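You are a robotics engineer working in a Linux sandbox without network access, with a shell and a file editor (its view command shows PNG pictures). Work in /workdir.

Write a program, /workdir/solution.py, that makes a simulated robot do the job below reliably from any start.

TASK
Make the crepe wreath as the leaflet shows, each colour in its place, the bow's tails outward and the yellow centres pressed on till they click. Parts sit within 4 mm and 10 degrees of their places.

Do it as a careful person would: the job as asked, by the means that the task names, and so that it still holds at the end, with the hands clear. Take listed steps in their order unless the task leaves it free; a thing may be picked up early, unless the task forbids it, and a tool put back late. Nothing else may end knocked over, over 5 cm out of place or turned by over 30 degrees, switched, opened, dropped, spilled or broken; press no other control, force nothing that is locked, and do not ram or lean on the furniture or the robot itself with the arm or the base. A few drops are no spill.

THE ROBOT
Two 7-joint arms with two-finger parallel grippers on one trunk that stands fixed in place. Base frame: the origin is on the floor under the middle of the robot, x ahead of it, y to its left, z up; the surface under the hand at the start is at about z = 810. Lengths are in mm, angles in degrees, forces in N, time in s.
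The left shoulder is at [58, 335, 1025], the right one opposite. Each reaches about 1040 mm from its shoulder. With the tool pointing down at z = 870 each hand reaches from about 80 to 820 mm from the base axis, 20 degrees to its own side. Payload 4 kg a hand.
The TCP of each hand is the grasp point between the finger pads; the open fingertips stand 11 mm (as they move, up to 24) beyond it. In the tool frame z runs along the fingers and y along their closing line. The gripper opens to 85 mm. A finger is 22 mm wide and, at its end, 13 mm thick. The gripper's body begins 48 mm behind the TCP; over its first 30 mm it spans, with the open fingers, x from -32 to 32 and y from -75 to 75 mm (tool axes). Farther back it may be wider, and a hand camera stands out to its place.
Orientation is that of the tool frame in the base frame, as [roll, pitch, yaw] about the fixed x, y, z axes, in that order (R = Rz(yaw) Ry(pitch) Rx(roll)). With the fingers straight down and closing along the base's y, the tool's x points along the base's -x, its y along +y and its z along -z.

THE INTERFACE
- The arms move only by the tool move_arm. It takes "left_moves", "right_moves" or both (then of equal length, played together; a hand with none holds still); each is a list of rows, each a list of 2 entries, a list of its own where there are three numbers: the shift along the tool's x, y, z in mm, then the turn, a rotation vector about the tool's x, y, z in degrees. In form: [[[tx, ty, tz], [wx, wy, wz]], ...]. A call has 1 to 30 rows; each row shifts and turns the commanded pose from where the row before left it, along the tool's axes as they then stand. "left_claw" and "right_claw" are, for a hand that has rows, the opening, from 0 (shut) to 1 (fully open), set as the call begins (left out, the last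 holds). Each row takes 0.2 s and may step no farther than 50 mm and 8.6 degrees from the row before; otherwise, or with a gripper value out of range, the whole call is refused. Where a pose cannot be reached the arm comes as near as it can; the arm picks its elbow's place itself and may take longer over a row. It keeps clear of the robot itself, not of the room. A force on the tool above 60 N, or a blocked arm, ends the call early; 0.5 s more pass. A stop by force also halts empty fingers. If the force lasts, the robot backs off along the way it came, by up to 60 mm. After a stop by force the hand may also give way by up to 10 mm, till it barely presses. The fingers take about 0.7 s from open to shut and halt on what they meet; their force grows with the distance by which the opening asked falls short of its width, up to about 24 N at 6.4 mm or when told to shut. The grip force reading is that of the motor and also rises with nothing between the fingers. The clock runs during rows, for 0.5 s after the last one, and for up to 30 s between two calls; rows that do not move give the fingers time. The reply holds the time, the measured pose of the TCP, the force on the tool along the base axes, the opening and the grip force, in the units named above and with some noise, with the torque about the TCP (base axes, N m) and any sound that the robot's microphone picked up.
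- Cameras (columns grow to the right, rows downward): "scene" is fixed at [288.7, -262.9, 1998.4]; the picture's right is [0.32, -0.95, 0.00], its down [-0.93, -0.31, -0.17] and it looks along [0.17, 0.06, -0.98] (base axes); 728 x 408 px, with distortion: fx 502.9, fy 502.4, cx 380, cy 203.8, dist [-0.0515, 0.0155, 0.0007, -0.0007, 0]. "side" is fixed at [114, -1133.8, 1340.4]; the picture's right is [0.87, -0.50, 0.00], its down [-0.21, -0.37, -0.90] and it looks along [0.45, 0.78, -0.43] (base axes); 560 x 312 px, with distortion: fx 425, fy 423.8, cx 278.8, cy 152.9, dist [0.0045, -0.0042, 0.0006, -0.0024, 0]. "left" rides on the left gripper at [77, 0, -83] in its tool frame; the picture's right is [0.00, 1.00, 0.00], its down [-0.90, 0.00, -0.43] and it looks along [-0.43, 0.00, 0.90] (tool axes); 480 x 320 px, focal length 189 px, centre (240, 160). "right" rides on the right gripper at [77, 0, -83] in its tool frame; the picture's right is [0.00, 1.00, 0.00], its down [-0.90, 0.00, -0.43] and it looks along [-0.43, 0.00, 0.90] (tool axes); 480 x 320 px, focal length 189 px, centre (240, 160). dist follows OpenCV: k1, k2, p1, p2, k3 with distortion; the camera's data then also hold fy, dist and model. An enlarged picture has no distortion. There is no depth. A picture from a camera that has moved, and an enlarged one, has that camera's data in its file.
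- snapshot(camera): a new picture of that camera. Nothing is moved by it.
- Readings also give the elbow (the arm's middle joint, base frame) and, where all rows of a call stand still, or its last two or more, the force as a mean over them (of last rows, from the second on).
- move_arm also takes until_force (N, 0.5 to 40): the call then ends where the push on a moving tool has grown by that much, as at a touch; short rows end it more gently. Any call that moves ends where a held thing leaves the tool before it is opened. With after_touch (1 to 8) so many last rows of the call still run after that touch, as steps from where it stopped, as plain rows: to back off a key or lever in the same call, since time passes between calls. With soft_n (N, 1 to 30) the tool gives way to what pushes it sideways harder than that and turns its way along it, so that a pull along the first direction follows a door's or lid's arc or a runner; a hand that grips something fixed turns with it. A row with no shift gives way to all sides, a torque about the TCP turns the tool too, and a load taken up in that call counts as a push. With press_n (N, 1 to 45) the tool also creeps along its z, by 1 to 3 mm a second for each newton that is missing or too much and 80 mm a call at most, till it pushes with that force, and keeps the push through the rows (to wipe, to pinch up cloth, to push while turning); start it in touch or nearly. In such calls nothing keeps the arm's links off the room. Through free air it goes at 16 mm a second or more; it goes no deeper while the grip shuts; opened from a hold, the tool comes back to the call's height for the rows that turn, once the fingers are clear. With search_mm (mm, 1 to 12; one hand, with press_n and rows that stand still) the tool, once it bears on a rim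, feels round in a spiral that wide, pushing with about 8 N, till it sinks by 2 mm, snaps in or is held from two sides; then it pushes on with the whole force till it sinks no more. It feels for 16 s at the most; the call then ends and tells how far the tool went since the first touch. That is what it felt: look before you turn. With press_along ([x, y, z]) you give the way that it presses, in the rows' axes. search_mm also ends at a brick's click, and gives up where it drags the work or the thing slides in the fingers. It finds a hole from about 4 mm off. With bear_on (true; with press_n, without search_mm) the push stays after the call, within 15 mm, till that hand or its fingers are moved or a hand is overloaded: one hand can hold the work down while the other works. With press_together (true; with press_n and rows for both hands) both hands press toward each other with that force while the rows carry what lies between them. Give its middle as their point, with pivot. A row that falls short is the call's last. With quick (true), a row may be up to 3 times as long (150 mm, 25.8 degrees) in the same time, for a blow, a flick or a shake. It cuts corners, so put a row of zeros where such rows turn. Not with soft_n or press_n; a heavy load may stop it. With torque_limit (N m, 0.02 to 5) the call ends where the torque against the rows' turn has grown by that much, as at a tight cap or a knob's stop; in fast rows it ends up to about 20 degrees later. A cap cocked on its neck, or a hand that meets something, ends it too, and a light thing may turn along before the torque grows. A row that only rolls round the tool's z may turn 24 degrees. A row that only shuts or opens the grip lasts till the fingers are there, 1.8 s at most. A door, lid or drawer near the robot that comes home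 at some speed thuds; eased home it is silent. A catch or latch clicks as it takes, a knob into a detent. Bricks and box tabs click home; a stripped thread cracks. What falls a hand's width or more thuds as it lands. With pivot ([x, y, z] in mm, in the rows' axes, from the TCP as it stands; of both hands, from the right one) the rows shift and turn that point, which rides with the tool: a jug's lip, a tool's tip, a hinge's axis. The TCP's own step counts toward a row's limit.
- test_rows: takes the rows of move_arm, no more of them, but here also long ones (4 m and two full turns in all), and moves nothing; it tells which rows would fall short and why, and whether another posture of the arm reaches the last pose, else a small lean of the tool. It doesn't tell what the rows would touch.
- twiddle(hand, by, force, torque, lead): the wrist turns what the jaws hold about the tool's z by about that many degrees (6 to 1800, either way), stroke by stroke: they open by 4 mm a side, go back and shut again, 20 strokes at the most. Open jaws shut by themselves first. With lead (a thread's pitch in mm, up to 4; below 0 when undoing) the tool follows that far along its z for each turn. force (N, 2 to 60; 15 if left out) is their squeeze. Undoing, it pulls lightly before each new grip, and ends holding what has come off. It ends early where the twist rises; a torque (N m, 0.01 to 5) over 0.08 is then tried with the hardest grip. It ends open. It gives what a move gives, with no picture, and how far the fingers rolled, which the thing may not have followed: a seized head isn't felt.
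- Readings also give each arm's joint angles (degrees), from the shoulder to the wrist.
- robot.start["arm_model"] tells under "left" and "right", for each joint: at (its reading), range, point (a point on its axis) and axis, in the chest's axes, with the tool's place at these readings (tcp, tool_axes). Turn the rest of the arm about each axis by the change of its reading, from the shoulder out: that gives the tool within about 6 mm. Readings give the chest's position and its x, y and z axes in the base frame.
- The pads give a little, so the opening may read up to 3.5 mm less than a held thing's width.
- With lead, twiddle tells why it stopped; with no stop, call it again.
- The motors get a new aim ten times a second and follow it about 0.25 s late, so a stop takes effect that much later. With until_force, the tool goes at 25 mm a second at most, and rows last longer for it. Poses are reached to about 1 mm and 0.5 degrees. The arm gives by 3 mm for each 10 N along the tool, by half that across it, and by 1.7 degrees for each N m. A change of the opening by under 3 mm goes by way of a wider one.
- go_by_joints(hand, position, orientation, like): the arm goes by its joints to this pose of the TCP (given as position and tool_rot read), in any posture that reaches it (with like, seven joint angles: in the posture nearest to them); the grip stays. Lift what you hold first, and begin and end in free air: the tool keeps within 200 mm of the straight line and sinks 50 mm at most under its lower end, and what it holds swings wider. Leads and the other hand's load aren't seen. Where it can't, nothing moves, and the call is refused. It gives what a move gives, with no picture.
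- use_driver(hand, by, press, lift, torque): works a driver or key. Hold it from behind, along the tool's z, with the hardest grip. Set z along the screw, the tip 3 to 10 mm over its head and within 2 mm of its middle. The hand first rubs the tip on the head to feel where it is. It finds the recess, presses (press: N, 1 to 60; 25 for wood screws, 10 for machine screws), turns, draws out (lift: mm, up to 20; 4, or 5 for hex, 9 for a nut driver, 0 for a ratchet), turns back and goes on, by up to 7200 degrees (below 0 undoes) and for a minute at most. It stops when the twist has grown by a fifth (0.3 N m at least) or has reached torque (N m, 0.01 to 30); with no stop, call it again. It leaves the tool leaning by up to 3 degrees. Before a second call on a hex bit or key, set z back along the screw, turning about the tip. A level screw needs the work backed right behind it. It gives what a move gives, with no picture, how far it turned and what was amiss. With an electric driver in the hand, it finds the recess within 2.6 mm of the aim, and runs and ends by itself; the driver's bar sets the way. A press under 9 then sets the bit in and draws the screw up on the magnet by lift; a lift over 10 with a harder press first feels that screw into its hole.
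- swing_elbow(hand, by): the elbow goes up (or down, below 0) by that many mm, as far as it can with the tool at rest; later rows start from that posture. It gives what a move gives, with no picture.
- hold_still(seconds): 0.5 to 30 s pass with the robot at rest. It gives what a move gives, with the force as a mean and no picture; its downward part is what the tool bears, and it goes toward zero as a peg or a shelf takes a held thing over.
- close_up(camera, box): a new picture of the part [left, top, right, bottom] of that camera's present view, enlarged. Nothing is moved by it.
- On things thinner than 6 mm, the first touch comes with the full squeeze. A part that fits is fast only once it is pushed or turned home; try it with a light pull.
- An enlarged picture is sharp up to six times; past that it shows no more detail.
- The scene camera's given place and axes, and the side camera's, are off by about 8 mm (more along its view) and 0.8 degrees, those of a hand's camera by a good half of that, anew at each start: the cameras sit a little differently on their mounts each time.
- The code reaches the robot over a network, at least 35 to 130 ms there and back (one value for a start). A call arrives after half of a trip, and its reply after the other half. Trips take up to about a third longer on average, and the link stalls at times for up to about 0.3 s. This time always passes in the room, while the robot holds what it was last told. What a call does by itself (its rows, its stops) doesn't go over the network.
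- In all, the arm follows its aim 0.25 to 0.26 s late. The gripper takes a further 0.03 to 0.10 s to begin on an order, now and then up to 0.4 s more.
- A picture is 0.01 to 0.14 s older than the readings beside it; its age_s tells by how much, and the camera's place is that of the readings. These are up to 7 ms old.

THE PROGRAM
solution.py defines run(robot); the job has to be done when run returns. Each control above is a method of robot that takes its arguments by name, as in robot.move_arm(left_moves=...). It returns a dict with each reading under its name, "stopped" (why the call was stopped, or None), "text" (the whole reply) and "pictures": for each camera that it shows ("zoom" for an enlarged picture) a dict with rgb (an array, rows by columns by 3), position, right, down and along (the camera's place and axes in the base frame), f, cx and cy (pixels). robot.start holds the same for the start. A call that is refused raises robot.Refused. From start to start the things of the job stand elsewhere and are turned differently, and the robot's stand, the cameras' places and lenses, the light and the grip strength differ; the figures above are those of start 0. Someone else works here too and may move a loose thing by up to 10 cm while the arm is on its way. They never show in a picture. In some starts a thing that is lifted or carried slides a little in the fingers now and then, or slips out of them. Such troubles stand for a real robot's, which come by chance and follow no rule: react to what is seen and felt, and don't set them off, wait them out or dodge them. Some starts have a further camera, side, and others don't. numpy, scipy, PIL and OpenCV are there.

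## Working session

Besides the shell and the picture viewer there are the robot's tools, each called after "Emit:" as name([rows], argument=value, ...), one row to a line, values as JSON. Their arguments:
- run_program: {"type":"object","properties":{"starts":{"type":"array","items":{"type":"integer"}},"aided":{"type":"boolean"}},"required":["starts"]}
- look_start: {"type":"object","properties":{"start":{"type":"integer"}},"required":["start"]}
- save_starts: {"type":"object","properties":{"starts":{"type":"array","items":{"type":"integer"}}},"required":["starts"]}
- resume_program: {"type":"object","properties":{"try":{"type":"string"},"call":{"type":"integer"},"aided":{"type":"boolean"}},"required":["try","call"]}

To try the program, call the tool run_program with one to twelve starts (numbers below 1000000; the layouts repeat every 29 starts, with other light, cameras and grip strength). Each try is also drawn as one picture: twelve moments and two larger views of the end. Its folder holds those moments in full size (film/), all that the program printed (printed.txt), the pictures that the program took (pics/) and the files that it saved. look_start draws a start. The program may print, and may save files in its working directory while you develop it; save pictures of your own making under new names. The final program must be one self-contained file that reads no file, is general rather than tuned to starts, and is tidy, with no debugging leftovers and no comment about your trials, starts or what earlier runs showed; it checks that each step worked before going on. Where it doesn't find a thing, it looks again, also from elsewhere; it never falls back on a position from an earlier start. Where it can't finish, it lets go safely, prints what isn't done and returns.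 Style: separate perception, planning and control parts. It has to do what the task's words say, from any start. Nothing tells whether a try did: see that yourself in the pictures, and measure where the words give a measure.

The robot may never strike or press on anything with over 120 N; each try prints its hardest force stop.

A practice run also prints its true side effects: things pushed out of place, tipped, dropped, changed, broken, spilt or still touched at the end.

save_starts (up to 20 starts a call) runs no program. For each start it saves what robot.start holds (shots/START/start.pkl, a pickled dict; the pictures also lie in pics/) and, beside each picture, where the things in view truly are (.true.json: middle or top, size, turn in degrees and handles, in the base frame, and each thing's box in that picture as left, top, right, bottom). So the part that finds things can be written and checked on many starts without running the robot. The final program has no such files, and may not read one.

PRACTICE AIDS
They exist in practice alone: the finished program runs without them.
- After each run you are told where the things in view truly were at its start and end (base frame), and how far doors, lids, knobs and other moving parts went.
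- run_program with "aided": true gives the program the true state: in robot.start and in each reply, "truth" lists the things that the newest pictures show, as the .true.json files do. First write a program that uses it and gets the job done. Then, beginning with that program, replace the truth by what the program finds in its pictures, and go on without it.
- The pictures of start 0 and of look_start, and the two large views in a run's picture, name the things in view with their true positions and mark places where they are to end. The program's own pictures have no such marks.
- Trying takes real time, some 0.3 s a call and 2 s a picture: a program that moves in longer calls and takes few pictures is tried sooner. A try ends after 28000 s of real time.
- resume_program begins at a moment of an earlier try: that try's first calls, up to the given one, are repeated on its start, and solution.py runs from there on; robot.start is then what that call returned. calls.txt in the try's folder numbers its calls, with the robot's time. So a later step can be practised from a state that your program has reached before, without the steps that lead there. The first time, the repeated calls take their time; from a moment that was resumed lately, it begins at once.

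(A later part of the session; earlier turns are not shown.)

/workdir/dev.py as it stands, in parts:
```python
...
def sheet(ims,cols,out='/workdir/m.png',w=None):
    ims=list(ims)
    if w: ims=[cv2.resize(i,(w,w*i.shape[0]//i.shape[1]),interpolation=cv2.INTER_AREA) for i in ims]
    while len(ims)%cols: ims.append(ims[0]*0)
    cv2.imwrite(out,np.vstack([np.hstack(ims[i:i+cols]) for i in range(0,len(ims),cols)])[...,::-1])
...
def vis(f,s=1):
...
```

Emit:
run_program(starts=[1,2,4,7,11,16,18,19,20,22,23,25], aided=true)

```text
start 1: the program ran to its end; ended at 904 s after 530 calls; force stops 0; side effects: none; picture: runs/012_start1/film.png
truly, at the start (base frame, mm): wreath ring middle [575.0, -302.0, 832.0], turned -93.0 degrees; leaf pair middle [391.0, -447.0, 814.0], turned -115.0 degrees; pink crepe bloom middle [400.0, -94.0, 816.0], turned -71.0 degrees; leaf pair middle [492.0, -540.0, 814.0], turned -89.0 degrees; white crepe bloom middle [528.0, 80.0, 816.0], turned 85.0 degrees; leaf pair middle [572.0, -501.0, 814.0], turned -116.0 degrees; orange crepe bloom middle [638.0, 24.0, 816.0], turned 81.0 degrees; leaf pair middle [253.0, -571.0, 814.0], turned -64.0 degrees; pink crepe bloom middle [700.0, 168.0, 816.0], turned -151.0 degrees; leaf pair middle [393.0, -774.0, 814.0], turned -170.0 degrees; white crepe bloom middle [625.0, -88.0, 816.0], turned 27.0 degrees; leaf pair middle [596.0, -846.0, 814.0], turned -168.0 degrees; orange crepe bloom middle [540.0, 207.0, 816.0], turned 179.0 degrees; crepe bow middle [687.0, -575.0, 820.0], turned 23.0 degrees; small flower centre middle [508.0, -49.0, 817.0], turned -97.0 degrees; small flower centre middle [603.0, 143.0, 817.0], turned -21.0 degrees
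truly, at the end (base frame, mm): wreath ring middle [575.0, -300.0, 832.0], turned -94.0 degrees; leaf pair middle [667.0, -263.0, 828.0], turned -158.0 degrees; pink crepe bloom middle [507.0, -374.0, 839.0], turned -94.0 degrees; leaf pair middle [590.0, -399.0, 828.0], turned -81.0 degrees; white crepe bloom middle [590.0, -399.0, 839.0], turned 42.0 degrees; leaf pair middle [604.0, -204.0, 828.0], turned -107.0 degrees; orange crepe bloom middle [662.0, -350.0, 839.0], turned 40.0 degrees; leaf pair middle [661.0, -350.0, 828.0], turned -30.0 degrees; pink crepe bloom middle [667.0, -263.0, 839.0], turned 134.0 degrees; leaf pair middle [508.0, -374.0, 828.0], turned -132.0 degrees; white crepe bloom middle [603.0, -205.0, 839.0], turned 43.0 degrees; leaf pair middle [518.0, -218.0, 828.0], turned -55.0 degrees; orange crepe bloom middle [518.0, -218.0, 839.0], turned 131.0 degrees; crepe bow middle [456.0, -292.0, 834.0], turned 176.0 degrees; small flower centre middle [507.0, -374.0, 853.0], turned -127.0 degrees; small flower centre middle [604.0, -205.0, 853.0], turned -54.0 degrees
dev: mounted 19 real 1668 cpu 138 166:the fingers missed the leaf pair; 177:the leaf pair is not where it was; 365:insert; 486:the orange bloom was not seen between the fingers; 570:the white bloom has shifted in the fingers

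start 2: the program ran to its end; ended at 890 s after 530 calls; force stops 0; side effects: none; picture: runs/012_start2/film.png
truly, at the start (base frame, mm): wreath ring middle [658.0, -200.0, 832.0], turned -90.0 degrees; leaf pair middle [657.0, -372.0, 814.0], turned 172.0 degrees; pink crepe bloom middle [702.0, 191.0, 816.0], turned -149.0 degrees; leaf pair middle [574.0, -698.0, 814.0], turned 160.0 degrees; white crepe bloom middle [459.0, -40.0, 816.0], turned 56.0 degrees; leaf pair middle [757.0, -644.0, 814.0], turned 93.0 degrees; orange crepe bloom middle [928.0, 142.0, 816.0], turned -78.0 degrees; leaf pair middle [460.0, -312.0, 814.0], turned -7.0 degrees; pink crepe bloom middle [576.0, 138.0, 816.0], turned -166.0 degrees; leaf pair middle [601.0, -545.0, 814.0], turned -105.0 degrees; white crepe bloom middle [683.0, 14.0, 816.0], turned -102.0 degrees; leaf pair middle [687.0, -480.0, 814.0], turned -117.0 degrees; orange crepe bloom middle [471.0, -196.0, 816.0], turned -4.0 degrees; crepe bow middle [788.0, -468.0, 820.0], turned 171.0 degrees; small flower centre middle [590.0, -15.0, 817.0], turned 77.0 degrees; small flower centre middle [718.0, 108.0, 817.0], turned -114.0 degrees
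truly, at the end (base frame, mm): wreath ring middle [661.0, -201.0, 832.0], turned -90.0 degrees; leaf pair middle [751.0, -244.0, 828.0], turned 154.0 degrees; pink crepe bloom middle [751.0, -157.0, 839.0], turned -180.0 degrees; leaf pair middle [751.0, -157.0, 828.0], turned -154.0 degrees; white crepe bloom middle [684.0, -298.0, 839.0], turned 44.0 degrees; leaf pair middle [598.0, -123.0, 828.0], turned 130.0 degrees; orange crepe bloom middle [598.0, -122.0, 839.0], turned 180.0 degrees; leaf pair middle [599.0, -279.0, 828.0], turned 52.0 degrees; pink crepe bloom middle [599.0, -279.0, 839.0], turned -179.0 degrees; leaf pair middle [683.0, -298.0, 828.0], turned -78.0 degrees; white crepe bloom middle [683.0, -103.0, 839.0], turned -89.0 degrees; leaf pair middle [683.0, -104.0, 828.0], turned -102.0 degrees; orange crepe bloom middle [751.0, -244.0, 839.0], turned 0.0 degrees; crepe bow middle [541.0, -201.0, 834.0], turned -180.0 degrees; small flower centre middle [751.0, -244.0, 853.0], turned 51.0 degrees; small flower centre middle [598.0, -123.0, 853.0], turned -136.0 degrees
dev: mounted 19 real 1608 cpu 131

start 4: the program ran to its end; ended at 834 s after 493 calls; force stops 0; side effects: none; picture: runs/012_start4/film.png
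truly, at the start (base frame, mm): wreath ring middle [645.0, -269.0, 832.0], turned -2.0 degrees; leaf pair middle [457.0, -389.0, 814.0], turned -103.0 degrees; pink crepe bloom middle [524.0, -79.0, 816.0], turned -46.0 degrees; leaf pair middle [555.0, -481.0, 814.0], turned -90.0 degrees; white crepe bloom middle [509.0, 67.0, 816.0], turned 18.0 degrees; leaf pair middle [629.0, -487.0, 814.0], turned 91.0 degrees; orange crepe bloom middle [713.0, 65.0, 816.0], turned -56.0 degrees; leaf pair middle [739.0, -643.0, 814.0], turned 84.0 degrees; pink crepe bloom middle [634.0, 267.0, 816.0], turned 46.0 degrees; leaf pair middle [632.0, -767.0, 814.0], turned -29.0 degrees; white crepe bloom middle [700.0, -51.0, 816.0], turned -32.0 degrees; leaf pair middle [627.0, -615.0, 814.0], turned -148.0 degrees; orange crepe bloom middle [367.0, -87.0, 816.0], turned -114.0 degrees; crepe bow middle [728.0, -496.0, 820.0], turned 97.0 degrees; small flower centre middle [515.0, 212.0, 817.0], turned 161.0 degrees; small flower centre middle [792.0, 155.0, 817.0], turned 79.0 degrees
truly, at the end (base frame, mm): wreath ring middle [647.0, -268.0, 832.0], turned -2.0 degrees; leaf pair middle [550.0, -243.0, 828.0], turned -16.0 degrees; pink crepe bloom middle [722.0, -333.0, 839.0], turned -92.0 degrees; leaf pair middle [723.0, -333.0, 828.0], turned -41.0 degrees; white crepe bloom middle [745.0, -249.0, 840.0], turned 1.0 degrees; leaf pair middle [607.0, -176.0, 828.0], turned 113.0 degrees; orange crepe bloom middle [566.0, -328.0, 839.0], turned -92.0 degrees; leaf pair middle [567.0, -328.0, 828.0], turned 37.0 degrees; pink crepe bloom middle [607.0, -177.0, 839.0], turned -3.0 degrees; leaf pair middle [745.0, -249.0, 829.0], turned 17.0 degrees; white crepe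 bloom middle [550.0, -243.0, 839.0], turned -47.0 degrees; leaf pair middle [694.0, -179.0, 828.0], turned -117.0 degrees; orange crepe bloom middle [693.0, -179.0, 839.0], turned -138.0 degrees; crepe bow middle [643.0, -388.0, 834.0], turned -92.0 degrees; small flower centre middle [550.0, -243.0, 853.0], turned 131.0 degrees; small flower centre middle [566.0, -328.0, 853.0], turned 41.0 degrees
dev: mounted 19 real 1532 cpu 129 253:the fingers missed the leaf pair; 263:the leaf pair is not where it was

start 7: the program ran to its end; ended at 779 s after 466 calls; force stops 0; side effects: none; picture: runs/012_start7/film.png
truly, at the start (base frame, mm): wreath ring middle [571.0, -280.0, 832.0], turned -176.0 degrees; leaf pair middle [360.0, -405.0, 814.0], turned 171.0 degrees; pink crepe bloom middle [414.0, -80.0, 816.0], turned -107.0 degrees; leaf pair middle [237.0, -633.0, 814.0], turned -2.0 degrees; white crepe bloom middle [499.0, 271.0, 816.0], turned -73.0 degrees; leaf pair middle [519.0, -497.0, 814.0], turned -74.0 degrees; orange crepe bloom middle [619.0, 257.0, 816.0], turned 168.0 degrees; leaf pair middle [353.0, -550.0, 814.0], turned 23.0 degrees; pink crepe bloom middle [497.0, 160.0, 816.0], turned -106.0 degrees; leaf pair middle [627.0, -510.0, 814.0], turned 175.0 degrees; white crepe bloom middle [540.0, -49.0, 816.0], turned -36.0 degrees; leaf pair middle [406.0, -698.0, 814.0], turned 25.0 degrees; orange crepe bloom middle [354.0, -249.0, 816.0], turned 174.0 degrees; crepe bow middle [765.0, -544.0, 820.0], turned -161.0 degrees; small flower centre middle [534.0, 59.0, 817.0], turned 155.0 degrees; small flower centre middle [677.0, 56.0, 817.0], turned 63.0 degrees
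truly, at the end (base frame, mm): wreath ring middle [571.0, -280.0, 832.0], turned -176.0 degrees; leaf pair middle [475.0, -307.0, 828.0], turned -163.0 degrees; pink crepe bloom middle [620.0, -367.0, 839.0], turned -132.0 degrees; leaf pair middle [670.0, -296.0, 828.0], turned -11.0 degrees; white crepe bloom middle [670.0, -296.0, 839.0], turned -132.0 degrees; leaf pair middle [620.0, -367.0, 828.0], turned -62.0 degrees; orange crepe bloom middle [646.0, -213.0, 839.0], turned 94.0 degrees; leaf pair middle [646.0, -213.0, 828.0], turned 44.0 degrees; pink crepe bloom middle [490.0, -223.0, 839.0], turned -133.0 degrees; leaf pair middle [490.0, -222.0, 828.0], turned 145.0 degrees; white crepe bloom middle [475.0, -308.0, 839.0], turned -84.0 degrees; leaf pair middle [534.0, -372.0, 828.0], turned 68.0 degrees; orange crepe bloom middle [533.0, -372.0, 839.0], turned 139.0 degrees; crepe bow middle [564.0, -160.0, 834.0], turned 94.0 degrees; small flower centre middle [475.0, -308.0, 853.0], turned 110.0 degrees; small flower centre middle [646.0, -213.0, 853.0], turned 45.0 degrees
dev: mounted 19 real 1467 cpu 126 89:the fingers missed the bow; 99:the bow is not where it was

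start 11: the program ran to its end; ended at 910 s after 532 calls; force stops 0; side effects: none; picture: runs/012_start11/film.png
truly, at the start (base frame, mm): wreath ring middle [688.0, -194.0, 832.0], turned -97.0 degrees; leaf pair middle [530.0, -416.0, 814.0], turned -79.0 degrees; pink crepe bloom middle [816.0, 199.0, 816.0], turned 11.0 degrees; leaf pair middle [602.0, -450.0, 814.0], turned -79.0 degrees; white crepe bloom middle [674.0, 280.0, 816.0], turned -141.0 degrees; leaf pair middle [663.0, -589.0, 814.0], turned 18.0 degrees; orange crepe bloom middle [751.0, 31.0, 816.0], turned 79.0 degrees; leaf pair middle [444.0, -282.0, 814.0], turned -103.0 degrees; pink crepe bloom middle [564.0, 42.0, 816.0], turned -92.0 degrees; leaf pair middle [524.0, -636.0, 814.0], turned 0.0 degrees; white crepe bloom middle [579.0, 160.0, 816.0], turned -34.0 degrees; leaf pair middle [429.0, -517.0, 814.0], turned 79.0 degrees; orange crepe bloom middle [446.0, -134.0, 816.0], turned -28.0 degrees; crepe bow middle [705.0, -478.0, 820.0], turned 179.0 degrees; small flower centre middle [668.0, 65.0, 817.0], turned 28.0 degrees; small flower centre middle [417.0, 107.0, 817.0], turned 78.0 degrees
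truly, at the end (base frame, mm): wreath ring middle [692.0, -194.0, 832.0], turned -97.0 degrees; leaf pair middle [641.0, -108.0, 828.0], turned -59.0 degrees; pink crepe bloom middle [787.0, -162.0, 839.0], turned -52.0 degrees; leaf pair middle [776.0, -248.0, 828.0], turned -32.0 degrees; white crepe bloom middle [726.0, -100.0, 839.0], turned 173.0 degrees; leaf pair middle [787.0, -162.0, 828.0], turned 19.0 degrees; orange crepe bloom middle [776.0, -248.0, 839.0], turned 36.0 degrees; leaf pair middle [727.0, -100.0, 828.0], turned -109.0 degrees; pink crepe bloom middle [620.0, -264.0, 839.0], turned -143.0 degrees; leaf pair middle [621.0, -263.0, 828.0], turned 44.0 degrees; white crepe bloom middle [702.0, -293.0, 839.0], turned -52.0 degrees; leaf pair middle [702.0, -293.0, 828.0], turned 94.0 degrees; orange crepe bloom middle [640.0, -108.0, 839.0], turned -54.0 degrees; crepe bow middle [573.0, -178.0, 834.0], turned 172.0 degrees; small flower centre middle [776.0, -248.0, 853.0], turned 11.0 degrees; small flower centre middle [702.0, -293.0, 853.0], turned 40.0 degrees
dev: mounted 19 real 1735 cpu 217

start 16: the program ran to its end; ended at 950 s after 574 calls; force stops 0; side effects: none; picture: runs/012_start16/film.png
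truly, at the start (base frame, mm): wreath ring middle [623.0, -231.0, 832.0], turned 9.0 degrees; leaf pair middle [307.0, -548.0, 814.0], turned -172.0 degrees; pink crepe bloom middle [694.0, 225.0, 816.0], turned 90.0 degrees; leaf pair middle [906.0, -553.0, 814.0], turned -64.0 degrees; white crepe bloom middle [454.0, 223.0, 816.0], turned -159.0 degrees; leaf pair middle [538.0, -470.0, 814.0], turned -74.0 degrees; orange crepe bloom middle [582.0, 123.0, 816.0], turned -3.0 degrees; leaf pair middle [411.0, -405.0, 814.0], turned -104.0 degrees; pink crepe bloom middle [560.0, 284.0, 816.0], turned 4.0 degrees; leaf pair middle [482.0, -633.0, 814.0], turned 97.0 degrees; white crepe bloom middle [554.0, 25.0, 816.0], turned -157.0 degrees; leaf pair middle [634.0, -522.0, 814.0], turned -94.0 degrees; orange crepe bloom middle [386.0, -238.0, 816.0], turned -151.0 degrees; crepe bow middle [778.0, -546.0, 820.0], turned 71.0 degrees; small flower centre middle [394.0, -134.0, 817.0], turned -126.0 degrees; small flower centre middle [689.0, -64.0, 817.0], turned 49.0 degrees
truly, at the end (base frame, mm): wreath ring middle [624.0, -231.0, 832.0], turned 9.0 degrees; leaf pair middle [712.0, -280.0, 828.0], turned 151.0 degrees; pink crepe bloom middle [568.0, -149.0, 839.0], turned 54.0 degrees; leaf pair middle [557.0, -305.0, 828.0], turned -132.0 degrees; white crepe bloom middle [524.0, -225.0, 839.0], turned 147.0 degrees; leaf pair middle [718.0, -194.0, 828.0], turned 22.0 degrees; orange crepe bloom middle [557.0, -305.0, 839.0], turned -35.0 degrees; leaf pair middle [653.0, -135.0, 828.0], turned -106.0 degrees; pink crepe bloom middle [711.0, -280.0, 839.0], turned -35.0 degrees; leaf pair middle [525.0, -224.0, 828.0], turned 176.0 degrees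; white crepe bloom middle [717.0, -194.0, 839.0], turned -172.0 degrees; leaf pair middle [568.0, -149.0, 828.0], turned -53.0 degrees; orange crepe bloom middle [653.0, -136.0, 839.0], turned -170.0 degrees; crepe bow middle [643.0, -349.0, 834.0], turned -81.0 degrees; small flower centre middle [711.0, -281.0, 853.0], turned -155.0 degrees; small flower centre middle [557.0, -305.0, 853.0], turned 22.0 degrees
dev: mounted 19 real 1685 cpu 144 158:the fingers missed the leaf pair; 208:the leaf pair is not where it was; 811:the yellow centre slipped

start 18: the program ran to its end; ended at 891 s after 497 calls; force stops 0; side effects: none; picture: runs/012_start18/film.png
truly, at the start (base frame, mm): wreath ring middle [566.0, -176.0, 832.0], turned -171.0 degrees; leaf pair middle [443.0, -462.0, 814.0], turned -99.0 degrees; pink crepe bloom middle [528.0, 43.0, 816.0], turned 83.0 degrees; leaf pair middle [846.0, -582.0, 814.0], turned 76.0 degrees; white crepe bloom middle [623.0, 235.0, 816.0], turned -13.0 degrees; leaf pair middle [552.0, -399.0, 814.0], turned -95.0 degrees; orange crepe bloom middle [507.0, 256.0, 816.0], turned 156.0 degrees; leaf pair middle [459.0, -651.0, 814.0], turned 11.0 degrees; pink crepe bloom middle [510.0, 371.0, 816.0], turned 25.0 degrees; leaf pair middle [616.0, -664.0, 814.0], turned -116.0 degrees; white crepe bloom middle [349.0, 104.0, 816.0], turned 1.0 degrees; leaf pair middle [315.0, -397.0, 814.0], turned 39.0 degrees; orange crepe bloom middle [299.0, -96.0, 816.0], turned -128.0 degrees; crepe bow middle [661.0, -408.0, 820.0], turned -170.0 degrees; small flower centre middle [423.0, 54.0, 817.0], turned 105.0 degrees; small flower centre middle [458.0, 111.0, 817.0], turned -53.0 degrees
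truly, at the end (base frame, mm): wreath ring middle [567.0, -175.0, 832.0], turned -171.0 degrees; leaf pair middle [623.0, -257.0, 828.0], turned -56.0 degrees; pink crepe bloom middle [623.0, -257.0, 839.0], turned 53.0 degrees; leaf pair middle [634.0, -102.0, 828.0], turned 47.0 degrees; white crepe bloom middle [667.0, -182.0, 839.0], turned -36.0 degrees; leaf pair middle [480.0, -126.0, 828.0], turned -31.0 degrees; orange crepe bloom middle [634.0, -102.0, 839.0], turned 144.0 degrees; leaf pair middle [474.0, -212.0, 828.0], turned 21.0 degrees; pink crepe bloom middle [479.0, -125.0, 839.0], turned -35.0 degrees; leaf pair middle [537.0, -271.0, 828.0], turned -107.0 degrees; white crepe bloom middle [474.0, -212.0, 839.0], turned -38.0 degrees; leaf pair middle [667.0, -182.0, 828.0], turned 176.0 degrees; orange crepe bloom middle [537.0, -271.0, 839.0], turned -171.0 degrees; crepe bow middle [548.0, -57.0, 834.0], turned 99.0 degrees; small flower centre middle [474.0, -212.0, 853.0], turned 81.0 degrees; small flower centre middle [480.0, -126.0, 853.0], turned -69.0 degrees
dev: mounted 19 real 1739 cpu 210

start 19: the program ran to its end; ended at 801 s after 494 calls; force stops 0; side effects: none; picture: runs/012_start19/film.png
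truly, at the start (base frame, mm): wreath ring middle [580.0, -136.0, 832.0], turned -94.0 degrees; leaf pair middle [378.0, -174.0, 814.0], turned -66.0 degrees; pink crepe bloom middle [562.0, 74.0, 816.0], turned -86.0 degrees; leaf pair middle [548.0, -341.0, 814.0], turned -126.0 degrees; white crepe bloom middle [465.0, 71.0, 816.0], turned 108.0 degrees; leaf pair middle [604.0, -462.0, 814.0], turned 135.0 degrees; orange crepe bloom middle [760.0, 148.0, 816.0], turned 9.0 degrees; leaf pair middle [484.0, -495.0, 814.0], turned -38.0 degrees; pink crepe bloom middle [473.0, 219.0, 816.0], turned 168.0 degrees; leaf pair middle [281.0, -464.0, 814.0], turned 155.0 degrees; white crepe bloom middle [646.0, 194.0, 816.0], turned -113.0 degrees; leaf pair middle [552.0, -623.0, 814.0], turned 27.0 degrees; orange crepe bloom middle [363.0, -56.0, 816.0], turned -104.0 degrees; crepe bow middle [729.0, -583.0, 820.0], turned -99.0 degrees; small flower centre middle [330.0, 192.0, 817.0], turned 48.0 degrees; small flower centre middle [535.0, 296.0, 817.0], turned -92.0 degrees
truly, at the end (base frame, mm): wreath ring middle [583.0, -136.0, 832.0], turned -93.0 degrees; leaf pair middle [600.0, -234.0, 828.0], turned -81.0 degrees; pink crepe bloom middle [517.0, -210.0, 839.0], turned -93.0 degrees; leaf pair middle [611.0, -40.0, 828.0], turned -106.0 degrees; white crepe bloom middle [600.0, -234.0, 839.0], turned 86.0 degrees; leaf pair middle [671.0, -184.0, 828.0], turned 151.0 degrees; orange crepe bloom middle [526.0, -54.0, 839.0], turned -4.0 degrees; leaf pair middle [517.0, -210.0, 828.0], turned 48.0 degrees; pink crepe bloom middle [676.0, -97.0, 839.0], turned 132.0 degrees; leaf pair middle [526.0, -54.0, 828.0], turned 127.0 degrees; white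 crepe bloom middle [611.0, -39.0, 839.0], turned -139.0 degrees; leaf pair middle [676.0, -97.0, 828.0], turned 23.0 degrees; orange crepe bloom middle [671.0, -184.0, 839.0], turned -139.0 degrees; crepe bow middle [464.0, -129.0, 834.0], turned 177.0 degrees; small flower centre middle [600.0, -234.0, 853.0], turned -3.0 degrees; small flower centre middle [611.0, -40.0, 853.0], turned -123.0 degrees
dev: mounted 19 real 1531 cpu 121

start 20: the program ran to its end; ended at 837 s after 522 calls; force stops 0; side effects: none; picture: runs/012_start20/film.png
truly, at the start (base frame, mm): wreath ring middle [658.0, -200.0, 832.0], turned -90.0 degrees; leaf pair middle [530.0, -368.0, 814.0], turned 178.0 degrees; pink crepe bloom middle [773.0, -19.0, 816.0], turned -11.0 degrees; leaf pair middle [444.0, -206.0, 814.0], turned -179.0 degrees; white crepe bloom middle [643.0, 235.0, 816.0], turned -60.0 degrees; leaf pair middle [665.0, -401.0, 814.0], turned 112.0 degrees; orange crepe bloom middle [887.0, 134.0, 816.0], turned 9.0 degrees; leaf pair middle [600.0, -683.0, 814.0], turned -92.0 degrees; pink crepe bloom middle [663.0, 111.0, 816.0], turned 75.0 degrees; leaf pair middle [794.0, -670.0, 814.0], turned -163.0 degrees; white crepe bloom middle [476.0, -49.0, 816.0], turned -76.0 degrees; leaf pair middle [479.0, -664.0, 814.0], turned 149.0 degrees; orange crepe bloom middle [630.0, -23.0, 816.0], turned 10.0 degrees; crepe bow middle [455.0, -517.0, 820.0], turned -93.0 degrees; small flower centre middle [410.0, 103.0, 817.0], turned -19.0 degrees; small flower centre middle [376.0, 35.0, 817.0], turned 30.0 degrees
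truly, at the end (base frame, mm): wreath ring middle [660.0, -197.0, 832.0], turned -90.0 degrees; leaf pair middle [599.0, -276.0, 828.0], turned -129.0 degrees; pink crepe bloom middle [750.0, -153.0, 839.0], turned 0.0 degrees; leaf pair middle [750.0, -153.0, 828.0], turned -154.0 degrees; white crepe bloom middle [682.0, -99.0, 839.0], turned -90.0 degrees; leaf pair middle [684.0, -295.0, 828.0], turned 102.0 degrees; orange crepe bloom middle [598.0, -119.0, 839.0], turned -90.0 degrees; leaf pair middle [682.0, -99.0, 828.0], turned -102.0 degrees; pink crepe bloom middle [599.0, -276.0, 839.0], turned 44.0 degrees; leaf pair middle [598.0, -119.0, 828.0], turned -53.0 degrees; white crepe bloom middle [684.0, -295.0, 839.0], turned -91.0 degrees; leaf pair middle [751.0, -240.0, 828.0], turned 154.0 degrees; orange crepe bloom middle [751.0, -240.0, 839.0], turned 0.0 degrees; crepe bow middle [541.0, -198.0, 834.0], turned -180.0 degrees; small flower centre middle [751.0, -240.0, 853.0], turned -62.0 degrees; small flower centre middle [683.0, -295.0, 853.0], turned -17.0 degrees
dev: mounted 19 real 1601 cpu 119 556:insert; 558:the orange bloom has shifted in the fingers

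start 22: the program ran to its end; ended at 847 s after 506 calls; force stops 0; side effects: none; picture: runs/012_start22/film.png
truly, at the start (base frame, mm): wreath ring middle [550.0, -244.0, 832.0], turned -89.0 degrees; leaf pair middle [391.0, -557.0, 814.0], turned 19.0 degrees; pink crepe bloom middle [333.0, -236.0, 816.0], turned 120.0 degrees; leaf pair middle [508.0, -451.0, 814.0], turned -84.0 degrees; white crepe bloom middle [336.0, -76.0, 816.0], turned -167.0 degrees; leaf pair middle [563.0, -444.0, 814.0], turned -86.0 degrees; orange crepe bloom middle [720.0, 187.0, 816.0], turned 161.0 degrees; leaf pair middle [471.0, -679.0, 814.0], turned -141.0 degrees; pink crepe bloom middle [391.0, 187.0, 816.0], turned -108.0 degrees; leaf pair middle [783.0, -768.0, 814.0], turned -21.0 degrees; white crepe bloom middle [543.0, 79.0, 816.0], turned 27.0 degrees; leaf pair middle [315.0, -392.0, 814.0], turned -123.0 degrees; orange crepe bloom middle [500.0, -35.0, 816.0], turned -93.0 degrees; crepe bow middle [669.0, -510.0, 820.0], turned -115.0 degrees; small flower centre middle [594.0, -46.0, 817.0], turned -155.0 degrees; small flower centre middle [665.0, -45.0, 817.0], turned -49.0 degrees
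truly, at the end (base frame, mm): wreath ring middle [552.0, -244.0, 832.0], turned -89.0 degrees; leaf pair middle [492.0, -323.0, 828.0], turned 54.0 degrees; pink crepe bloom middle [642.0, -198.0, 839.0], turned 91.0 degrees; leaf pair middle [577.0, -341.0, 828.0], turned -76.0 degrees; white crepe bloom middle [576.0, -340.0, 839.0], turned 136.0 degrees; leaf pair middle [644.0, -285.0, 828.0], turned -25.0 degrees; orange crepe bloom middle [488.0, -167.0, 839.0], turned 136.0 degrees; leaf pair middle [642.0, -198.0, 828.0], turned -153.0 degrees; pink crepe bloom middle [491.0, -323.0, 839.0], turned -178.0 degrees; leaf pair middle [488.0, -167.0, 828.0], turned -50.0 degrees; white crepe bloom middle [572.0, -146.0, 839.0], turned 1.0 degrees; leaf pair middle [573.0, -145.0, 828.0], turned -101.0 degrees; orange crepe bloom middle [643.0, -285.0, 839.0], turned -134.0 degrees; crepe bow middle [433.0, -247.0, 834.0], turned -178.0 degrees; small flower centre middle [492.0, -323.0, 853.0], turned -175.0 degrees; small flower centre middle [643.0, -285.0, 853.0], turned -89.0 degrees
dev: mounted 19 real 1598 cpu 125

start 23: the program ran to its end; ended at 901 s after 516 calls; force stops 0; side effects: none; picture: runs/012_start23/film.png
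truly, at the start (base frame, mm): wreath ring middle [608.0, -200.0, 832.0], turned -90.0 degrees; leaf pair middle [607.0, -748.0, 814.0], turned 167.0 degrees; pink crepe bloom middle [603.0, 61.0, 816.0], turned -99.0 degrees; leaf pair middle [406.0, -163.0, 814.0], turned 94.0 degrees; white crepe bloom middle [494.0, 130.0, 816.0], turned 174.0 degrees; leaf pair middle [640.0, -461.0, 814.0], turned 117.0 degrees; orange crepe bloom middle [821.0, 125.0, 816.0], turned 106.0 degrees; leaf pair middle [334.0, -231.0, 814.0], turned 81.0 degrees; pink crepe bloom middle [769.0, 308.0, 816.0], turned -60.0 degrees; leaf pair middle [414.0, -616.0, 814.0], turned 109.0 degrees; white crepe bloom middle [711.0, -10.0, 816.0], turned 71.0 degrees; leaf pair middle [635.0, -647.0, 814.0], turned -150.0 degrees; orange crepe bloom middle [499.0, 29.0, 816.0], turned -67.0 degrees; crepe bow middle [870.0, -627.0, 820.0], turned 68.0 degrees; small flower centre middle [727.0, 99.0, 817.0], turned -124.0 degrees; small flower centre middle [463.0, 208.0, 817.0], turned -153.0 degrees
truly, at the end (base frame, mm): wreath ring middle [611.0, -201.0, 832.0], turned -90.0 degrees; leaf pair middle [701.0, -157.0, 828.0], turned -154.0 degrees; pink crepe bloom middle [548.0, -280.0, 839.0], turned -135.0 degrees; leaf pair middle [633.0, -104.0, 828.0], turned 79.0 degrees; white crepe bloom middle [634.0, -298.0, 839.0], turned 136.0 degrees; leaf pair middle [634.0, -298.0, 828.0], turned 103.0 degrees; orange crepe bloom middle [548.0, -123.0, 839.0], turned 90.0 degrees; leaf pair middle [548.0, -123.0, 828.0], turned 129.0 degrees; pink crepe bloom middle [701.0, -158.0, 839.0], turned -92.0 degrees; leaf pair middle [701.0, -245.0, 828.0], turned 154.0 degrees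; white crepe bloom middle [633.0, -104.0, 839.0], turned 46.0 degrees; leaf pair middle [549.0, -280.0, 828.0], turned -128.0 degrees; orange crepe bloom middle [701.0, -245.0, 839.0], turned -92.0 degrees; crepe bow middle [491.0, -201.0, 834.0], turned -180.0 degrees; small flower centre middle [548.0, -123.0, 853.0], turned -145.0 degrees; small flower centre middle [701.0, -158.0, 853.0], turned 158.0 degrees
dev: mounted 19 real 1668 cpu 134 223:the leaf pair slipped; 530:the pink bloom has shifted in the fingers

start 25: the program ran to its end; ended at 867 s after 546 calls; force stops 0; side effects: none; picture: runs/012_start25/film.png
truly, at the start (base frame, mm): wreath ring middle [580.0, -151.0, 832.0], turned -87.0 degrees; leaf pair middle [403.0, -609.0, 814.0], turned -159.0 degrees; pink crepe bloom middle [363.0, 14.0, 816.0], turned -64.0 degrees; leaf pair middle [311.0, -489.0, 814.0], turned 39.0 degrees; white crepe bloom middle [351.0, 207.0, 816.0], turned -56.0 degrees; leaf pair middle [740.0, -588.0, 814.0], turned 2.0 degrees; orange crepe bloom middle [526.0, 282.0, 816.0], turned 137.0 degrees; leaf pair middle [835.0, -478.0, 814.0], turned 6.0 degrees; pink crepe bloom middle [564.0, 159.0, 816.0], turned -55.0 degrees; leaf pair middle [666.0, -421.0, 814.0], turned -178.0 degrees; white crepe bloom middle [787.0, 155.0, 816.0], turned 11.0 degrees; leaf pair middle [357.0, -238.0, 814.0], turned -95.0 degrees; orange crepe bloom middle [526.0, 46.0, 816.0], turned -130.0 degrees; crepe bow middle [548.0, -442.0, 820.0], turned 9.0 degrees; small flower centre middle [675.0, 147.0, 817.0], turned 153.0 degrees; small flower centre middle [650.0, 65.0, 817.0], turned 15.0 degrees
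truly, at the end (base frame, mm): wreath ring middle [582.0, -152.0, 832.0], turned -87.0 degrees; leaf pair middle [675.0, -190.0, 828.0], turned 158.0 degrees; pink crepe bloom middle [524.0, -233.0, 839.0], turned -88.0 degrees; leaf pair middle [670.0, -103.0, 828.0], turned 30.0 degrees; white crepe bloom middle [610.0, -248.0, 839.0], turned -88.0 degrees; leaf pair middle [599.0, -54.0, 828.0], turned 78.0 degrees; orange crepe bloom middle [515.0, -77.0, 839.0], turned 94.0 degrees; leaf pair middle [515.0, -77.0, 828.0], turned -48.0 degrees; pink crepe bloom middle [670.0, -103.0, 839.0], turned -86.0 degrees; leaf pair middle [524.0, -233.0, 828.0], turned -125.0 degrees; white crepe bloom middle [599.0, -54.0, 839.0], turned 4.0 degrees; leaf pair middle [610.0, -248.0, 828.0], turned -73.0 degrees; orange crepe bloom middle [675.0, -190.0, 839.0], turned -176.0 degrees; crepe bow middle [463.0, -159.0, 834.0], turned -177.0 degrees; small flower centre middle [599.0, -53.0, 853.0], turned 138.0 degrees; small flower centre middle [515.0, -77.0, 853.0], turned -8.0 degrees
dev: mounted 19 real 1655 cpu 135 355:the pink bloom slipped; 627:the yellow centre slipped
```

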